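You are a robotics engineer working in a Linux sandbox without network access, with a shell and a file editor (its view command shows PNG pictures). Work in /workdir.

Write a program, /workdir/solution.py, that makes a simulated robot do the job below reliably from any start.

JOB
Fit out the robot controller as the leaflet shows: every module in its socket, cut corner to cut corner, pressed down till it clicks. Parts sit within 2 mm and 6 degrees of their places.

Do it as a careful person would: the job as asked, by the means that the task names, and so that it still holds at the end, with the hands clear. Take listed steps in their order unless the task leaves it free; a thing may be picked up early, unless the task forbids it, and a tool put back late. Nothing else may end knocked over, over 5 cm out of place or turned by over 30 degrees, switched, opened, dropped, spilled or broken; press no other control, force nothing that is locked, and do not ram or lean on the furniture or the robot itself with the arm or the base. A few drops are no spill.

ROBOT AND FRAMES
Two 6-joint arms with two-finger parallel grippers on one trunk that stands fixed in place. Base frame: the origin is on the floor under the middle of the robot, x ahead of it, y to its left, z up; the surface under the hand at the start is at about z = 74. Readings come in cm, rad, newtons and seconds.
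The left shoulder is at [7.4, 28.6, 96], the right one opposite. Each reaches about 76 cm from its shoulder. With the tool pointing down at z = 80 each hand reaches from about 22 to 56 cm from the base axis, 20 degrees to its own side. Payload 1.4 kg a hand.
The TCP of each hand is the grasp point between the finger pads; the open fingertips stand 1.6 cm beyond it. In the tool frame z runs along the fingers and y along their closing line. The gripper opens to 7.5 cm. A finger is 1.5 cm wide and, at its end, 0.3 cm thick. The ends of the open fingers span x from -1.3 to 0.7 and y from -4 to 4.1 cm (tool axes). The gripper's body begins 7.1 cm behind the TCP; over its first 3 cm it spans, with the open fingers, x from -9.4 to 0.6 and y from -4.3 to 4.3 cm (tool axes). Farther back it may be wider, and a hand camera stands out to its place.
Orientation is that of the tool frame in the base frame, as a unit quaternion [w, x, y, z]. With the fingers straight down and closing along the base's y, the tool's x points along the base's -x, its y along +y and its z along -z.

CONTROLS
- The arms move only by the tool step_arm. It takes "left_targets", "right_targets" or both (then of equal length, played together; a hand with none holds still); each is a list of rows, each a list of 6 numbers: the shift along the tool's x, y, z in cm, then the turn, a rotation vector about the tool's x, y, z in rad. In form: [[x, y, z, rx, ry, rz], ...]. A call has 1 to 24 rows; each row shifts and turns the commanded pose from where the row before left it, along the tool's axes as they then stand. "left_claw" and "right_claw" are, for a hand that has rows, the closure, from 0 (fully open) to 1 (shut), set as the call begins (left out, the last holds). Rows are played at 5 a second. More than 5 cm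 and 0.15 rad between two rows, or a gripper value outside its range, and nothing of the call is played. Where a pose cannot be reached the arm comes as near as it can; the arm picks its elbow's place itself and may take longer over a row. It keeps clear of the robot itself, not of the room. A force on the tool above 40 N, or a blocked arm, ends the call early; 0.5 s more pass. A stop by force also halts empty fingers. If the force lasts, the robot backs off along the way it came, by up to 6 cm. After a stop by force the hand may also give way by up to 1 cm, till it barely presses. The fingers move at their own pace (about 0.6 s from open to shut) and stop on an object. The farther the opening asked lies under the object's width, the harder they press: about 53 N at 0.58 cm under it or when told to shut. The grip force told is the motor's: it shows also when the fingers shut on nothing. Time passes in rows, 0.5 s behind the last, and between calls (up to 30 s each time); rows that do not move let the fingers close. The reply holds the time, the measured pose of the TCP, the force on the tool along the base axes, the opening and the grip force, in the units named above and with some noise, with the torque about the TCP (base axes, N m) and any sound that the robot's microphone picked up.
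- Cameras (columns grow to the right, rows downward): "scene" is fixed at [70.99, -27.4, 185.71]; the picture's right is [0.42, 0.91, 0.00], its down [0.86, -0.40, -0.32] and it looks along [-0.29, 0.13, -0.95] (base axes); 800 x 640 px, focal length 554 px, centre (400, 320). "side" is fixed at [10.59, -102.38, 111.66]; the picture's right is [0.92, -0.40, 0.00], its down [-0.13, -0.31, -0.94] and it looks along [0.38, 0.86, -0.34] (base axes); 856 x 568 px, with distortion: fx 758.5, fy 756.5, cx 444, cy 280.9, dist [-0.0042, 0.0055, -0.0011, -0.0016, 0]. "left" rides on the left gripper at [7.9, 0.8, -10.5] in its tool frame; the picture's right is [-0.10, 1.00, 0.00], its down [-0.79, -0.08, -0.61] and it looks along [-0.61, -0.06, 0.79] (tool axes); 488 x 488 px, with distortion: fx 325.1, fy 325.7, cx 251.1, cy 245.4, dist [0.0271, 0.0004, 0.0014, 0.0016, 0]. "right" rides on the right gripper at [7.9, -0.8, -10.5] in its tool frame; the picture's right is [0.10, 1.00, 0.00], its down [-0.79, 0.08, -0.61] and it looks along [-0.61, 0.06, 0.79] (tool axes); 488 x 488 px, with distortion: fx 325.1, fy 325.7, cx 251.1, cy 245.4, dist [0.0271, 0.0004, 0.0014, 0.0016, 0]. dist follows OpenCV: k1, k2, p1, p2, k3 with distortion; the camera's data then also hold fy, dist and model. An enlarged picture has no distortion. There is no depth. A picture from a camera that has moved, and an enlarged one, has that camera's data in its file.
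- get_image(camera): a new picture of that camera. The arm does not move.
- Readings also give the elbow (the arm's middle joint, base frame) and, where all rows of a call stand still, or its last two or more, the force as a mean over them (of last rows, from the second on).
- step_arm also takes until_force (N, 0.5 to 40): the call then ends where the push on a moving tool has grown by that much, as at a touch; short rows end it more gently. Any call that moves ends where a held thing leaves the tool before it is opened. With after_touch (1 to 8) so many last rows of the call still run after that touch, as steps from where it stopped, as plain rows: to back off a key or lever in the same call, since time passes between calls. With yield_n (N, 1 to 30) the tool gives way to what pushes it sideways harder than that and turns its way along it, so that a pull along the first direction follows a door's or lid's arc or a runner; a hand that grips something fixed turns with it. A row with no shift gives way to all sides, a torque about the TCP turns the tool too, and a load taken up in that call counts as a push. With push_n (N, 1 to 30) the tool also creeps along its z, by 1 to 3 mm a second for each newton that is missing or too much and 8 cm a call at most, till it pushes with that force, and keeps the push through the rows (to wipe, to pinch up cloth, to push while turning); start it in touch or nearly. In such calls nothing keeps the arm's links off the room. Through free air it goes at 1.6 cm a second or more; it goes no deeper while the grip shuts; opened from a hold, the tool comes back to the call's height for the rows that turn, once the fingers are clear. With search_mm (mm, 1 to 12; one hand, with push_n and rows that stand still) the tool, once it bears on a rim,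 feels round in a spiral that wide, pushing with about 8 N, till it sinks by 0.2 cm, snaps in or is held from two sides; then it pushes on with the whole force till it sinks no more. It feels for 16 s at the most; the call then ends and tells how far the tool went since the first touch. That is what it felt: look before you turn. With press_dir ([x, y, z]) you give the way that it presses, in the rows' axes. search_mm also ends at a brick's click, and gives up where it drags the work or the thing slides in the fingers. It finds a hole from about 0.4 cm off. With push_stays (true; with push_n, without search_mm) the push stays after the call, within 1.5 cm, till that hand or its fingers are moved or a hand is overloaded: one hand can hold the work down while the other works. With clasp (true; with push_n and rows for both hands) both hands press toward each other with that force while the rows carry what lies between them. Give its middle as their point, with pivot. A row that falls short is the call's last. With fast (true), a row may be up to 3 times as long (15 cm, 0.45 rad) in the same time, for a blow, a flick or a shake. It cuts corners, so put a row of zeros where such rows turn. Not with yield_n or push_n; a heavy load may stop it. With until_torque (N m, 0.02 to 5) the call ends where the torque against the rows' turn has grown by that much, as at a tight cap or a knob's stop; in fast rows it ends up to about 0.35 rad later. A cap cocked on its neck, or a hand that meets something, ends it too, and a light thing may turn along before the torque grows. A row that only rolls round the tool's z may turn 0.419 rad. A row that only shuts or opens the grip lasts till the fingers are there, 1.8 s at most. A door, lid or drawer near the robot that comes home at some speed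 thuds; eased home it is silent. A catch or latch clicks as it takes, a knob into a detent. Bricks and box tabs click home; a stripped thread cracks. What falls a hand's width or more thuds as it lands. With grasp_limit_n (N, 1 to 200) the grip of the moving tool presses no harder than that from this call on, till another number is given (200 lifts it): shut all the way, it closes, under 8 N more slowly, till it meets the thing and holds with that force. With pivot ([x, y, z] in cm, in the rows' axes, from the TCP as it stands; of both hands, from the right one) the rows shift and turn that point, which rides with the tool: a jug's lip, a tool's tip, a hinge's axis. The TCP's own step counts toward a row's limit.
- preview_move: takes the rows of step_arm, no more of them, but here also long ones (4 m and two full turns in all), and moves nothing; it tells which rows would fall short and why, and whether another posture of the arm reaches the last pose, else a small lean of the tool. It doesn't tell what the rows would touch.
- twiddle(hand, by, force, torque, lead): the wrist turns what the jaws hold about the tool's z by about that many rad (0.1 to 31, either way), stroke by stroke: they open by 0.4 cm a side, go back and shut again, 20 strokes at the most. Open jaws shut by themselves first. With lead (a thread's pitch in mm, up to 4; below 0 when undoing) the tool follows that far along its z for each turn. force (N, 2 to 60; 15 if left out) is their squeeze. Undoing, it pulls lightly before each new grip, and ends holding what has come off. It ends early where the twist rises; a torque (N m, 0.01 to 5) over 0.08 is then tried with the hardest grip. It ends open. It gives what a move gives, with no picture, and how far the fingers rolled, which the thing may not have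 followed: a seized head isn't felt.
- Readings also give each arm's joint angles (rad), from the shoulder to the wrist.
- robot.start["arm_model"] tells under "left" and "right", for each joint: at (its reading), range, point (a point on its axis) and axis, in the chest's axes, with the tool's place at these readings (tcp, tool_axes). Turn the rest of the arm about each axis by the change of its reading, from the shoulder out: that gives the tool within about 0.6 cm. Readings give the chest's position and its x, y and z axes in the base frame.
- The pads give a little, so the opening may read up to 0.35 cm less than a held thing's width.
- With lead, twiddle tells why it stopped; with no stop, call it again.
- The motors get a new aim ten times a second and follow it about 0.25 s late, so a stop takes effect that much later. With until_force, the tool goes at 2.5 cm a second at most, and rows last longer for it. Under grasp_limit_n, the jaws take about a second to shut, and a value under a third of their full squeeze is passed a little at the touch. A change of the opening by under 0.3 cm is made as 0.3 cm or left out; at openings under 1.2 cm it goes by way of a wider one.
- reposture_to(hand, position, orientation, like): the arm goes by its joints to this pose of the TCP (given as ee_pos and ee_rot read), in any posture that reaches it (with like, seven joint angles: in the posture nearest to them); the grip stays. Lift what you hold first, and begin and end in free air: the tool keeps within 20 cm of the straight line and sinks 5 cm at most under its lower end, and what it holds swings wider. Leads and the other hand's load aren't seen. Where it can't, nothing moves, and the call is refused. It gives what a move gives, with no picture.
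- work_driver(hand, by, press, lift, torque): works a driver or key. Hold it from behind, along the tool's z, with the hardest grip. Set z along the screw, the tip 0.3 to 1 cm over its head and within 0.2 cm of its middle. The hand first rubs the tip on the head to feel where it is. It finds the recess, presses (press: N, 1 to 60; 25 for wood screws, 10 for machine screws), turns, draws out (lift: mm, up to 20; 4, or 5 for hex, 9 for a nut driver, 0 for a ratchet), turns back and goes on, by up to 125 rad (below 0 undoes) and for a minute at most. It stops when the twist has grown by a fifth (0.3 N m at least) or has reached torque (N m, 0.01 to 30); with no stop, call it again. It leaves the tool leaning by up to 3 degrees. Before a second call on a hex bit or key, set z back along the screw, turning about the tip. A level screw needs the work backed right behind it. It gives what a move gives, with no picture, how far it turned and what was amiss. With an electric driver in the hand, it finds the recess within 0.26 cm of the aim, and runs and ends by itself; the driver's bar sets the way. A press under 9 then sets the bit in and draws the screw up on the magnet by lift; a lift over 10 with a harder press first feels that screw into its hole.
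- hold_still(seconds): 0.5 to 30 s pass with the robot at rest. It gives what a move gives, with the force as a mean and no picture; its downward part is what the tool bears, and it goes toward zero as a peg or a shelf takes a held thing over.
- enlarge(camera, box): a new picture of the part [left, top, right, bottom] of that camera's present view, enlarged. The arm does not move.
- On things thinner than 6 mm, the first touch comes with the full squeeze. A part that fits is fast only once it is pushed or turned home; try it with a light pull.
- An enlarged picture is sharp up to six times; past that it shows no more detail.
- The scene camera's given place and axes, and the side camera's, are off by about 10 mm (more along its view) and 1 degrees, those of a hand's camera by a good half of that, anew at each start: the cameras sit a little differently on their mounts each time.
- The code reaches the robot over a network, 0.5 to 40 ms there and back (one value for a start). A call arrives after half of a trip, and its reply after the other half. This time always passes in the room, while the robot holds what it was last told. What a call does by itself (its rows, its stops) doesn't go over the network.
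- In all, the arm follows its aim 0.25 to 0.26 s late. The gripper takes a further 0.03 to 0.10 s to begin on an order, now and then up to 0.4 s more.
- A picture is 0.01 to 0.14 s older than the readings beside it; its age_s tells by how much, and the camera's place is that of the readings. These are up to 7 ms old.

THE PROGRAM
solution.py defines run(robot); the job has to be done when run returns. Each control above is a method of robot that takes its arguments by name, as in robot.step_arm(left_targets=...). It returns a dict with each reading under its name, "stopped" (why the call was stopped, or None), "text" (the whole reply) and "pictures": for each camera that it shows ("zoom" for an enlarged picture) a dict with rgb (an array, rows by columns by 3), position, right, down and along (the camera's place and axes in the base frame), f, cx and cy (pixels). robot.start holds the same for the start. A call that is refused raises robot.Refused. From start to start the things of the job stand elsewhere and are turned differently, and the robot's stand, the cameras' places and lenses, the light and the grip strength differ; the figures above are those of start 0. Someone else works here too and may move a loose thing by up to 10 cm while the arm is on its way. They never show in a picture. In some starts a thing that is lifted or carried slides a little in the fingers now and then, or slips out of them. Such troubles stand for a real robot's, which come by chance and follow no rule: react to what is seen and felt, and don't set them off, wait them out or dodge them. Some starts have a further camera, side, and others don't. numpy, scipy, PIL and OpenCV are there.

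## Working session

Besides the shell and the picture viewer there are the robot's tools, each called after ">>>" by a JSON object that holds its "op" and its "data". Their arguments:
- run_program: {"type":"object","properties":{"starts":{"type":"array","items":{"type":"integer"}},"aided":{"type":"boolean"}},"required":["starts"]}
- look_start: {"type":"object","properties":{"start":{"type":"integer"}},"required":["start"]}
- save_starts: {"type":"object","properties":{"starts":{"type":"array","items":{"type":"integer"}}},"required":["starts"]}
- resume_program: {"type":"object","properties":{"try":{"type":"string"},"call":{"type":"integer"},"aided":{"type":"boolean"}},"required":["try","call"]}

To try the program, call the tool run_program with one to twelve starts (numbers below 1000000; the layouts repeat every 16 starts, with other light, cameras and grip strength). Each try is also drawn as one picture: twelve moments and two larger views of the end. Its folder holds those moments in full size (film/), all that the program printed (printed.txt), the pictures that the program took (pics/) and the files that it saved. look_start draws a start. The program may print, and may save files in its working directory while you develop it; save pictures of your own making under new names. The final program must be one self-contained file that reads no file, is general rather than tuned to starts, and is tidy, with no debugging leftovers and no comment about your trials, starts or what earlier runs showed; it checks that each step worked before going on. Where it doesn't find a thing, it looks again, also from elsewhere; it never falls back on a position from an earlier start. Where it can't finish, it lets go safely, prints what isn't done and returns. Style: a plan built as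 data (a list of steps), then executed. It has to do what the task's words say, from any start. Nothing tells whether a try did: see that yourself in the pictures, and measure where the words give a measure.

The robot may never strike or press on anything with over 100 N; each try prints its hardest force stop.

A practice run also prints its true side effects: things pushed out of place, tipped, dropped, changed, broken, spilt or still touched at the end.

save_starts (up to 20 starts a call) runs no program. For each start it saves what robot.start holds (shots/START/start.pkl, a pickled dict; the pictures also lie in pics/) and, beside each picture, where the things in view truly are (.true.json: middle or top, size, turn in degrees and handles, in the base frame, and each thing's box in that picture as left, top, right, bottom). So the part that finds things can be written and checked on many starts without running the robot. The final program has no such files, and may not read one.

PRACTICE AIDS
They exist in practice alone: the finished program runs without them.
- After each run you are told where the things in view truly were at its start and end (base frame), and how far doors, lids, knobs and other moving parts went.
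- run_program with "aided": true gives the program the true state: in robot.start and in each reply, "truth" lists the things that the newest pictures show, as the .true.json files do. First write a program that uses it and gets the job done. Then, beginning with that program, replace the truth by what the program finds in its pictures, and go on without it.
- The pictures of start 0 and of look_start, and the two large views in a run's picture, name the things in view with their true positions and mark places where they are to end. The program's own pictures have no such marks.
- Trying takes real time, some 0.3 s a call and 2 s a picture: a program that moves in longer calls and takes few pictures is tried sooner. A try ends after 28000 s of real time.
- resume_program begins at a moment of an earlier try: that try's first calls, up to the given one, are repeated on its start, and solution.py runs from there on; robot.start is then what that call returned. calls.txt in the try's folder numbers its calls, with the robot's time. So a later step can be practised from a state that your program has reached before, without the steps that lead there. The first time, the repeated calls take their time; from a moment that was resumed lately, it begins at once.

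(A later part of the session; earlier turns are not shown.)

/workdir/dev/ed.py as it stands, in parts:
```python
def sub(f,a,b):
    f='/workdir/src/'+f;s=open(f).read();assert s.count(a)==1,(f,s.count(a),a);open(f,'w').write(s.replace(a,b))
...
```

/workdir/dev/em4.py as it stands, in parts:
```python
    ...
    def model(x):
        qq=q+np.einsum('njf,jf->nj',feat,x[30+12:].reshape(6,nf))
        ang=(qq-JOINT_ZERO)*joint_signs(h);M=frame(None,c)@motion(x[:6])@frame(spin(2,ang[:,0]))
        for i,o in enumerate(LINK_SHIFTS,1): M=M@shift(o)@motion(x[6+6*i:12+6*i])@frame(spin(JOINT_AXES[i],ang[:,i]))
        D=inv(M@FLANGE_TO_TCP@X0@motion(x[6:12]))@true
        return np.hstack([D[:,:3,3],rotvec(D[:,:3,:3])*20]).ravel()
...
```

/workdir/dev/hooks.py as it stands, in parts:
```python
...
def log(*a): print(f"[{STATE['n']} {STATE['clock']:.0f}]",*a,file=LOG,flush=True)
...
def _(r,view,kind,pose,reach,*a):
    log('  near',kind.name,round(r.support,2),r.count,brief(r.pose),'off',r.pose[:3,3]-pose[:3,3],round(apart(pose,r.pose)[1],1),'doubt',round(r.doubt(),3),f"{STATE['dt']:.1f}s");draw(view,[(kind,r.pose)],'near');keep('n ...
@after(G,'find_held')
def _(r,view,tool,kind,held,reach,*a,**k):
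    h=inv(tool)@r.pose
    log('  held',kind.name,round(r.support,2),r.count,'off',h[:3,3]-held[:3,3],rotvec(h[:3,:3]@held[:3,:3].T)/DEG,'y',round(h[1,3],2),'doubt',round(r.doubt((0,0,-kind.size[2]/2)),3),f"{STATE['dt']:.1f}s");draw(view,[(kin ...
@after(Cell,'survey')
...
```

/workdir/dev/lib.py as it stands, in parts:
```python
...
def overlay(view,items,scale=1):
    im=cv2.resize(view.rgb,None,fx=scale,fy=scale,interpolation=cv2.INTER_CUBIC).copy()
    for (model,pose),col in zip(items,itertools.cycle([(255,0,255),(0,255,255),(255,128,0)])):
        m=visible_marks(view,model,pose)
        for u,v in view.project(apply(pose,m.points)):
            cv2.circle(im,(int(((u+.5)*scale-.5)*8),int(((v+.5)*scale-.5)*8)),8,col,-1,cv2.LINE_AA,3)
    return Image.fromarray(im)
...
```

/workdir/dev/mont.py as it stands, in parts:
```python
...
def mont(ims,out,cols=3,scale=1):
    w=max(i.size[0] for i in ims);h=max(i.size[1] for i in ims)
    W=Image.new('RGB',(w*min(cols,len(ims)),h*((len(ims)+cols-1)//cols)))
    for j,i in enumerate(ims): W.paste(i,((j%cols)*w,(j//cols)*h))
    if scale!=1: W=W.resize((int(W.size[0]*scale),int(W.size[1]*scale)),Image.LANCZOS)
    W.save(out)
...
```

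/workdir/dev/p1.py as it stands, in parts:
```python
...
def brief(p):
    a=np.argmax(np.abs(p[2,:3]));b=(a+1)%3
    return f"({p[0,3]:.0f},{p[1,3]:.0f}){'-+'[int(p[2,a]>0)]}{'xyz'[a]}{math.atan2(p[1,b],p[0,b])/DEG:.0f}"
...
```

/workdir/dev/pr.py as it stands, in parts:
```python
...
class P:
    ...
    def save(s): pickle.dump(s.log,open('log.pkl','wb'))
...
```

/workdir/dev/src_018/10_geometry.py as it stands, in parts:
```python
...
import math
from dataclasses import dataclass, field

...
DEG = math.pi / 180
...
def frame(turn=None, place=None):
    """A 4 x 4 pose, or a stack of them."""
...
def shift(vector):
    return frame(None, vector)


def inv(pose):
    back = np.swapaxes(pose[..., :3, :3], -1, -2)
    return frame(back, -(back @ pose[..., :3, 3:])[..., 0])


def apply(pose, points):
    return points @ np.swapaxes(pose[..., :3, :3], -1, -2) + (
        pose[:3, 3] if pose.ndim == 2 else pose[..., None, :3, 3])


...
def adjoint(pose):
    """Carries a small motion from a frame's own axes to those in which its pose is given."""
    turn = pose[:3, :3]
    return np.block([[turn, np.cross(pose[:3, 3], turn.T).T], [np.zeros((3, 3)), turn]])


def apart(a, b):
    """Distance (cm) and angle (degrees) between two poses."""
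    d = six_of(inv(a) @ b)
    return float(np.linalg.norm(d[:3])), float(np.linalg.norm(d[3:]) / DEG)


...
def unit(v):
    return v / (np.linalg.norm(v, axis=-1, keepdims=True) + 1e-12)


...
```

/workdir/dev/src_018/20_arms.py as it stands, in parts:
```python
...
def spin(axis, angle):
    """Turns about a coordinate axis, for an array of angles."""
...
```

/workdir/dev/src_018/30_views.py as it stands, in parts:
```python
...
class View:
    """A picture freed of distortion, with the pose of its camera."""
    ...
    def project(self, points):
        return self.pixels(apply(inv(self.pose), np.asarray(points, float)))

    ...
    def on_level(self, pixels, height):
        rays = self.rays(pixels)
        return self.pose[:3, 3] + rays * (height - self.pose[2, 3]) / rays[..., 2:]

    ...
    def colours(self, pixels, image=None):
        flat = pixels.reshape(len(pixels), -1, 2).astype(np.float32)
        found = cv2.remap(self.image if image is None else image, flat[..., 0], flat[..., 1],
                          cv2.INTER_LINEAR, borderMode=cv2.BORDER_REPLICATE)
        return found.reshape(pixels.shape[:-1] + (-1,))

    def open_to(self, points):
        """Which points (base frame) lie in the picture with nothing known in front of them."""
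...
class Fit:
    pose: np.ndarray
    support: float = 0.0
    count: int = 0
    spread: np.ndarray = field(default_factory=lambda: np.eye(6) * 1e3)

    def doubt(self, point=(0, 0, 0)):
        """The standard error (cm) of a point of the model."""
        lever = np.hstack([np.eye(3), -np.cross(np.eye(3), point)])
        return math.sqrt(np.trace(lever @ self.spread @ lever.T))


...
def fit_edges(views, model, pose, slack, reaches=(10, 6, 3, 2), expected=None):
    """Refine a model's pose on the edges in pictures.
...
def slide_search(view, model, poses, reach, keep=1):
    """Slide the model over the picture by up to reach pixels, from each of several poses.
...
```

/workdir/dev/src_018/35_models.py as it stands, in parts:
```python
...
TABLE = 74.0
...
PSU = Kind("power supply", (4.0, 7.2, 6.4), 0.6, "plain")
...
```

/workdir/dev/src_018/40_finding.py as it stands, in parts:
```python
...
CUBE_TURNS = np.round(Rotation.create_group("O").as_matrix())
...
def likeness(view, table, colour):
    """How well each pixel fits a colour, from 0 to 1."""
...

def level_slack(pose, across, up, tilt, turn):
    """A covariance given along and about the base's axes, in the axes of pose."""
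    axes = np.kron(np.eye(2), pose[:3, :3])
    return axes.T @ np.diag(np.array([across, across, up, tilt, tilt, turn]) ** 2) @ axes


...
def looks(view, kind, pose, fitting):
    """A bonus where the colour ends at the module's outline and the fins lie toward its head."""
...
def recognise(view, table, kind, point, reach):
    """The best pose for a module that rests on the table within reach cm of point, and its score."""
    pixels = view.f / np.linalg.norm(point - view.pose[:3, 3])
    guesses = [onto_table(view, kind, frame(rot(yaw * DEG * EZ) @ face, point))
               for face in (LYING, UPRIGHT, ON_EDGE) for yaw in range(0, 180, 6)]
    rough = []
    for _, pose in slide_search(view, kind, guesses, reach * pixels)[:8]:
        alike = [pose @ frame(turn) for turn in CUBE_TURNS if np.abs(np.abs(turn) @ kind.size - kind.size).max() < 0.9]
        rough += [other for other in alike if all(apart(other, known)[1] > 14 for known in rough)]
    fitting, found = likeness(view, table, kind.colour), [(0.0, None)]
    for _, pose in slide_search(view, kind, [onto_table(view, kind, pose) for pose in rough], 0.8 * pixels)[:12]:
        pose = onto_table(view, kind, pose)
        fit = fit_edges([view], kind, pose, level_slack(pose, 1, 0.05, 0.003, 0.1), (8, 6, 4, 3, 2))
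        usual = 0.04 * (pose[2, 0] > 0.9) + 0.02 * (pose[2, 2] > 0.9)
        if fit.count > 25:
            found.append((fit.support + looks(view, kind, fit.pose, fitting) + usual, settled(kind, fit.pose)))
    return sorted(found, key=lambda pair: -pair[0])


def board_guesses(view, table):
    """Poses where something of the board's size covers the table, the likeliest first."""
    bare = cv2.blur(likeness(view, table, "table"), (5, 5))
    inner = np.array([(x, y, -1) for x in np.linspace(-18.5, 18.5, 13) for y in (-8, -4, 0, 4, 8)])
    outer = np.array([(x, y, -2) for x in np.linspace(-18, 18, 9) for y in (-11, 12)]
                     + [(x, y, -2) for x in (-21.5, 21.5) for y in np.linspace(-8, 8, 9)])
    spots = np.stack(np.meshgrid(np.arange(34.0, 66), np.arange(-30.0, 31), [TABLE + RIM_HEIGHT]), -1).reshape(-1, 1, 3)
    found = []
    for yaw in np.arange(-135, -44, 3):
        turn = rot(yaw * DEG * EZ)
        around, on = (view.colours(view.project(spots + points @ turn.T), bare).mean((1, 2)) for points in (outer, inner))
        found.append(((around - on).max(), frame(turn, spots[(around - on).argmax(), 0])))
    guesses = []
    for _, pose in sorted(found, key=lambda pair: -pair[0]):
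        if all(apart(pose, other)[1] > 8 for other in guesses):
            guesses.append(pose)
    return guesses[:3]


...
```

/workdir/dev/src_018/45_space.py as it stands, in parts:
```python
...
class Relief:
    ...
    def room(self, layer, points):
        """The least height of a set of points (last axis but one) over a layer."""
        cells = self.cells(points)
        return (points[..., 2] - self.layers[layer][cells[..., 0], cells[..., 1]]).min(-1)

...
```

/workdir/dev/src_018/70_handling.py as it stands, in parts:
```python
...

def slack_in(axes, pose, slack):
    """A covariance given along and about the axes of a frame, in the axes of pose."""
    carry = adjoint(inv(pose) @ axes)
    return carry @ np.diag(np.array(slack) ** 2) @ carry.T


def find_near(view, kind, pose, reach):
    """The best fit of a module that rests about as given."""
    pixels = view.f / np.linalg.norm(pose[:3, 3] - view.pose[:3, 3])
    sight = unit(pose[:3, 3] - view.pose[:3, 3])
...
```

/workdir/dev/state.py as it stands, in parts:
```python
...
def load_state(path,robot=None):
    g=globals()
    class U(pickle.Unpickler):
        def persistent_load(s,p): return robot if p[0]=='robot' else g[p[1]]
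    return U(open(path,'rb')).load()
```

```bash
cd /workdir/dev
cat ed.py p1.py; python - <<'E'
from ed import *
sub('30_views.py','''    spread: np.ndarray = field(default_factory=lambda: np.eye(6) * 1e3)

    def doubt(self, point=(0, 0, 0)):
        """The standard error (cm) of a point of the model."""
        lever = np.hstack([np.eye(3), -np.cross(np.eye(3), point)])
        return math.sqrt(np.trace(lever @ self.spread @ lever.T))
''','''    spread: np.ndarray = None
''')
sub('10_geometry.py','import dataclass, field','import dataclass')
sub('40_finding.py','''def board_guesses(view, table):''','''def tumbled_turns(step=11.25):
    """All the ways in which a box may be turned, so many degrees apart."""
    turns = []
    for tilt in np.arange(0, 181, step) * DEG:
        for roll in np.linspace(0, 90, round(90 / step * math.sin(tilt)) + 1) * DEG:
            turns += [spin(2, yaw * DEG) @ spin(1, tilt) @ spin(2, roll) for yaw in np.arange(0, 360, step * 0.8)]
    return turns


def alike(kind, pose):
    """The poses in which a module takes up nearly the same room."""
    return [pose @ frame(turn) for turn in CUBE_TURNS if np.abs(np.abs(turn) @ kind.size - kind.size).max() < 0.9]


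def distinct(found, count):
    """The best few of (score, pose) pairs that differ from each other."""
    kept = []
    for score, pose in sorted(found, key=lambda pair: -pair[0]):
        if len(kept) < count and all(max(np.divide(apart(pose, other), (1.5, 14))) > 1 for _, other in kept):
            kept.append((score, pose))
    return kept


def recognise_tumbled(view, table, kind, point, reach):
    """Scores and poses for a module that may lie at any slant, within reach cm of the line of sight to point."""
    far = np.linalg.norm(point - view.pose[:3, 3])
    places = slide_search(view, kind, frame(tumbled_turns(), point), reach * view.f / far)
    fitting, found = likeness(view, table, kind.colour), []
    for _, pose in distinct(places[:400], 60):
        fit = fit_edges([view], kind, pose, slack_in(frame(view.pose[:3, :3], pose[:3, 3]), pose, [1, 1, 3] + [0.15] * 3),
                        (14, 10, 8, 6, 4, 3, 2))
        if fit.count > 25:
            found.append((fit.support + looks(view, kind, fit.pose, fitting), fit.pose))
    return distinct(found, 10)


def label_sign(view, kind, pose):
    """From 1 where a view shows print on the module's head or none on its foot, to -1 where it shows the contrary."""
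    eye = apply(inv(pose), view.pose[:3, 3])
    end = np.sign(eye[2])
    face = np.stack(np.meshgrid(np.linspace(-0.28, 0.2, 9), np.linspace(-0.3, 0.36, 25), [end / 2]), -1)[:, :, 0] * kind.size
    points = apply(pose, face.reshape(-1, 3))
    if end * unit(eye - face[12, 4])[2] < 0.25 or view.open_to(points).mean() < 0.9:
        return 0.0
    shades = np.log(view.colours(view.project(points)[:, None]).mean(-1) + 14).reshape(25, 9)
    return end * np.clip((np.abs(np.diff(shades, 2, 0)).mean() - 0.09) / 0.05, -1, 1)


def identify(views, kind, guesses):
    """The pose that close views from several sides bear out best, and how well they show its edges."""
    def judged(pose):
        pose = fit_edges(views, kind, pose, [1.5] * 3 + [0.15] * 3, (20, 14, 10, 7, 5)).pose
        fits = [fit_edges([view], kind, pose, [0.12] * 3 + [0.012] * 3, (8, 6, 4, 3, 2)) for view in views]
        edges = sum((fit.support - 0.35) * fit.count / 150 for fit in fits)
        labels = sum(label_sign(view, kind, fit.pose) for view, fit in zip(views, fits))
        return edges + 0.15 * labels, Fit(pose, np.average([fit.support for fit in fits], weights=[fit.count + 1 for fit in fits]))

    places = []
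    for view in views:
        pixels = view.f / np.linalg.norm(guesses[0][:3, 3] - view.pose[:3, 3])
        places += distinct(slide_search(view, kind, guesses, 1.5 * pixels), 5)
    rough = distinct([(score, fit.pose) for score, fit in (judged(pose) for _, pose in places)], 3)
    verdicts = [judged(other) for _, pose in rough for other in alike(kind, pose)]
    return max(verdicts, key=lambda verdict: verdict[0], default=(0, Fit(guesses[0])))[1]


def board_guesses(view, table):''')
sub('40_finding.py','''        alike = [pose @ frame(turn) for turn in CUBE_TURNS if np.abs(np.abs(turn) @ kind.size - kind.size).max() < 0.9]
        rough += [other for other in alike if all(''','''        rough += [other for other in alike(kind, pose) if all(''')
sub('70_handling.py','''def slack_in(axes, pose, slack):
    """A covariance given along and about the axes of a frame, in the axes of pose."""
    carry = adjoint(inv(pose) @ axes)
    return carry @ np.diag(np.array(slack) ** 2) @ carry.T


''','')
sub('40_finding.py','''def level_slack(pose, across, up, tilt, turn):
    """A covariance given along and about the base's axes, in the axes of pose."""
    axes = np.kron(np.eye(2), pose[:3, :3])
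    return axes.T @ np.diag(np.array([across, across, up, tilt, tilt, turn]) ** 2) @ axes
''','''def slack_in(axes, pose, slack):
    """A covariance given along and about the axes of a frame, in the axes of pose."""
    carry = adjoint(inv(pose) @ axes)
    return carry @ np.diag(np.array(slack) ** 2) @ carry.T


def level_slack(pose, across, up, tilt, turn):
    return slack_in(shift(pose[:3, 3]), pose, (across, across, up, tilt, tilt, turn))
''')
E
sed -i "s/,'doubt',round(r.doubt(),3)//; s/,'doubt',round(r.doubt((0,0,-kind.size\[2\]\/2)),3)//" hooks.py; grep -c doubt hooks.py
cat > c1.py <<'E'
from lib import *
def picture(path):
    d=json.load(open(path[:-4]+'.json'));d['rgb']=np.array(Image.open(path).convert('RGB'));return d
if __name__=='__main__':
    c=load_state('/workdir/runs/018_start11/state/296.pkl').cell;ims=[]
    pt=np.array([42.4,11,77.4])
    for f in sorted(glob.glob('/workdir/runs/018_start11/pics/*_zoom.png')):
        n=int(os.path.basename(f)[:3])
        if not 280<n<335: continue
        d=json.load(open(f[:-4]+'.json'))
        if d['position'][2]<150: continue
        v=View(picture(f),c.overview.pose);p=v.project(pt)
        if np.abs(p-v.size/2).max()<120:
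            t=time.time();r=recognise_tumbled(v,c.table_colour,PSU,v.on_level(v.size/2,TABLE+4),3);print(f,time.time()-t,len(tumbled_turns()))
            for s,p in r[:5]: print(round(s,2),brief(p))
            for s,p in r[:3]: overlay(v,[(PSU,p)]).save(f'/tmp/k{len(ims)}.png');ims.append(f'/tmp/k{len(ims)}.png')
            break
    os.system('cd /workdir; python dev/mont.py 3 0.7 '+' '.join(ims))
E
python c1.py
```

```text
def sub(f,a,b):
    f='/workdir/src/'+f;s=open(f).read();assert s.count(a)==1,(f,s.count(a),a);open(f,'w').write(s.replace(a,b))
def span(f,a,b,new):
    f='/workdir/src/'+f;s=open(f).read();i=s.index(a);j=s.index(b,i+1) if b else len(s);open(f,'w').write(s[:i]+new+s[j:])
from lib import *
import resource
L=pickle.load(open('layouts.pkl','rb'));K={k.name:k for k in KINDS}
class FakeHand:
    shunned=[];dislike=Hand.dislike
    def __init__(s,name,rng):
        s.name=name;s.kinematics=Kinematics(name);s.load=None;s.kinematics.sightings=[0]
        s.kinematics.errors[12:18]=rng.normal(size=6)*np.array([.7,.5,.3,2.5,2,3])*DEG
        s.kinematics.errors[:2]=rng.normal(size=2)*.8
def brief(p):
    a=np.argmax(np.abs(p[2,:3]));b=(a+1)%3
    return f"({p[0,3]:.0f},{p[1,3]:.0f}){'-+'[int(p[2,a]>0)]}{'xyz'[a]}{math.atan2(p[1,b],p[0,b])/DEG:.0f}"
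def make(st,seed):
    rng=np.random.default_rng(seed*100+st);l=L[st]
    c=Cell.__new__(Cell);c.hands={n:FakeHand(n,rng) for n in HANDS};c.robot_place=np.eye(4)
    xy={1:(51.5,5),4:(53,5)}.get(st,l['board'][:2,3])
    c.board=frame(rot(-90*DEG*EZ),(*xy,TABLE+RIM_HEIGHT));c.leaflet=l['leaflet'];c.table=l['table']
    c.parts=[Part(K[t['name']],resting(K[t['name']],rot(rng.uniform(0,6.3)*EZ)@(LYING if t['tilt'] else UPRIGHT),t['centre'])) for t in l['things']]
    return c
def gdesc(g):
    ax='xyz'[np.argmax(np.abs(g[:3,1]))]
    return ax+'%.0f'%(math.acos(-g[2,2])/DEG)
def do(c,a):
    if isinstance(a,Drag):
        a.part.pose=shift(a.vector)@a.part.pose;return f"drag{a.hand.name[0]}{np.linalg.norm(a.vector):.0f}"
    if a.socket: a.part.pose=c.seat(a.socket);a.part.socket=a.socket;a.part.home=True;return f"{a.hand.name[0]}{gdesc(a.grasp)}>HOME"
    a.part.pose=a.place;return f"{a.hand.name[0]}{gdesc(a.grasp)}>{brief(a.place)}"
if __name__=='__main__':
  for st in map(int,sys.argv[2:]):
    c=make(st,int(sys.argv[1]));P=Planner(c);n=0;t0=time.time();fail=0
    for s in ['back']+list(SOCKETS):
        out=[];t=time.time()
        for k in range(12):
            try: a=P.rescue() if s=='back' else P.filling(s)
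            except Trouble as e: out.append('TROUBLE '+str(e));break
            if a is None: break
            out.append('['+a.part.kind.name[:7]+brief(a.part.pose)+']'+do(c,a));n+=1
        if s in c.empty(): 
            fail+=1;part=next(p for p in c.loose() if p.kind is SOCKETS[s][0]);part.socket=s;part.home=True;part.pose=c.seat(s)
        if out and (len(sys.argv)==3 or len(out)>3 or 'HOME' not in out[-1]): print(' ',s,*out,f'{time.time()-t:.1f}s')
    print(st,'moves',n,'fail',fail,f'{time.time()-t0:.0f}s',resource.getrusage(0).ru_maxrss//1024,'MB')
0
/workdir/runs/018_start11/pics/304_zoom.png 7.165816783905029 3960
0.68 (43.6,9.9,74.28)-z/10 yaw58
0.66 (43.2,11.2,77.04)+z/3 yaw-121
0.61 (44.7,9.3,74.58)+z/15 yaw58
0.58 (43.2,11.6,78.94)+y/4 yaw-31
0.58 (43.0,11.7,79.81)+y/5 yaw149
```

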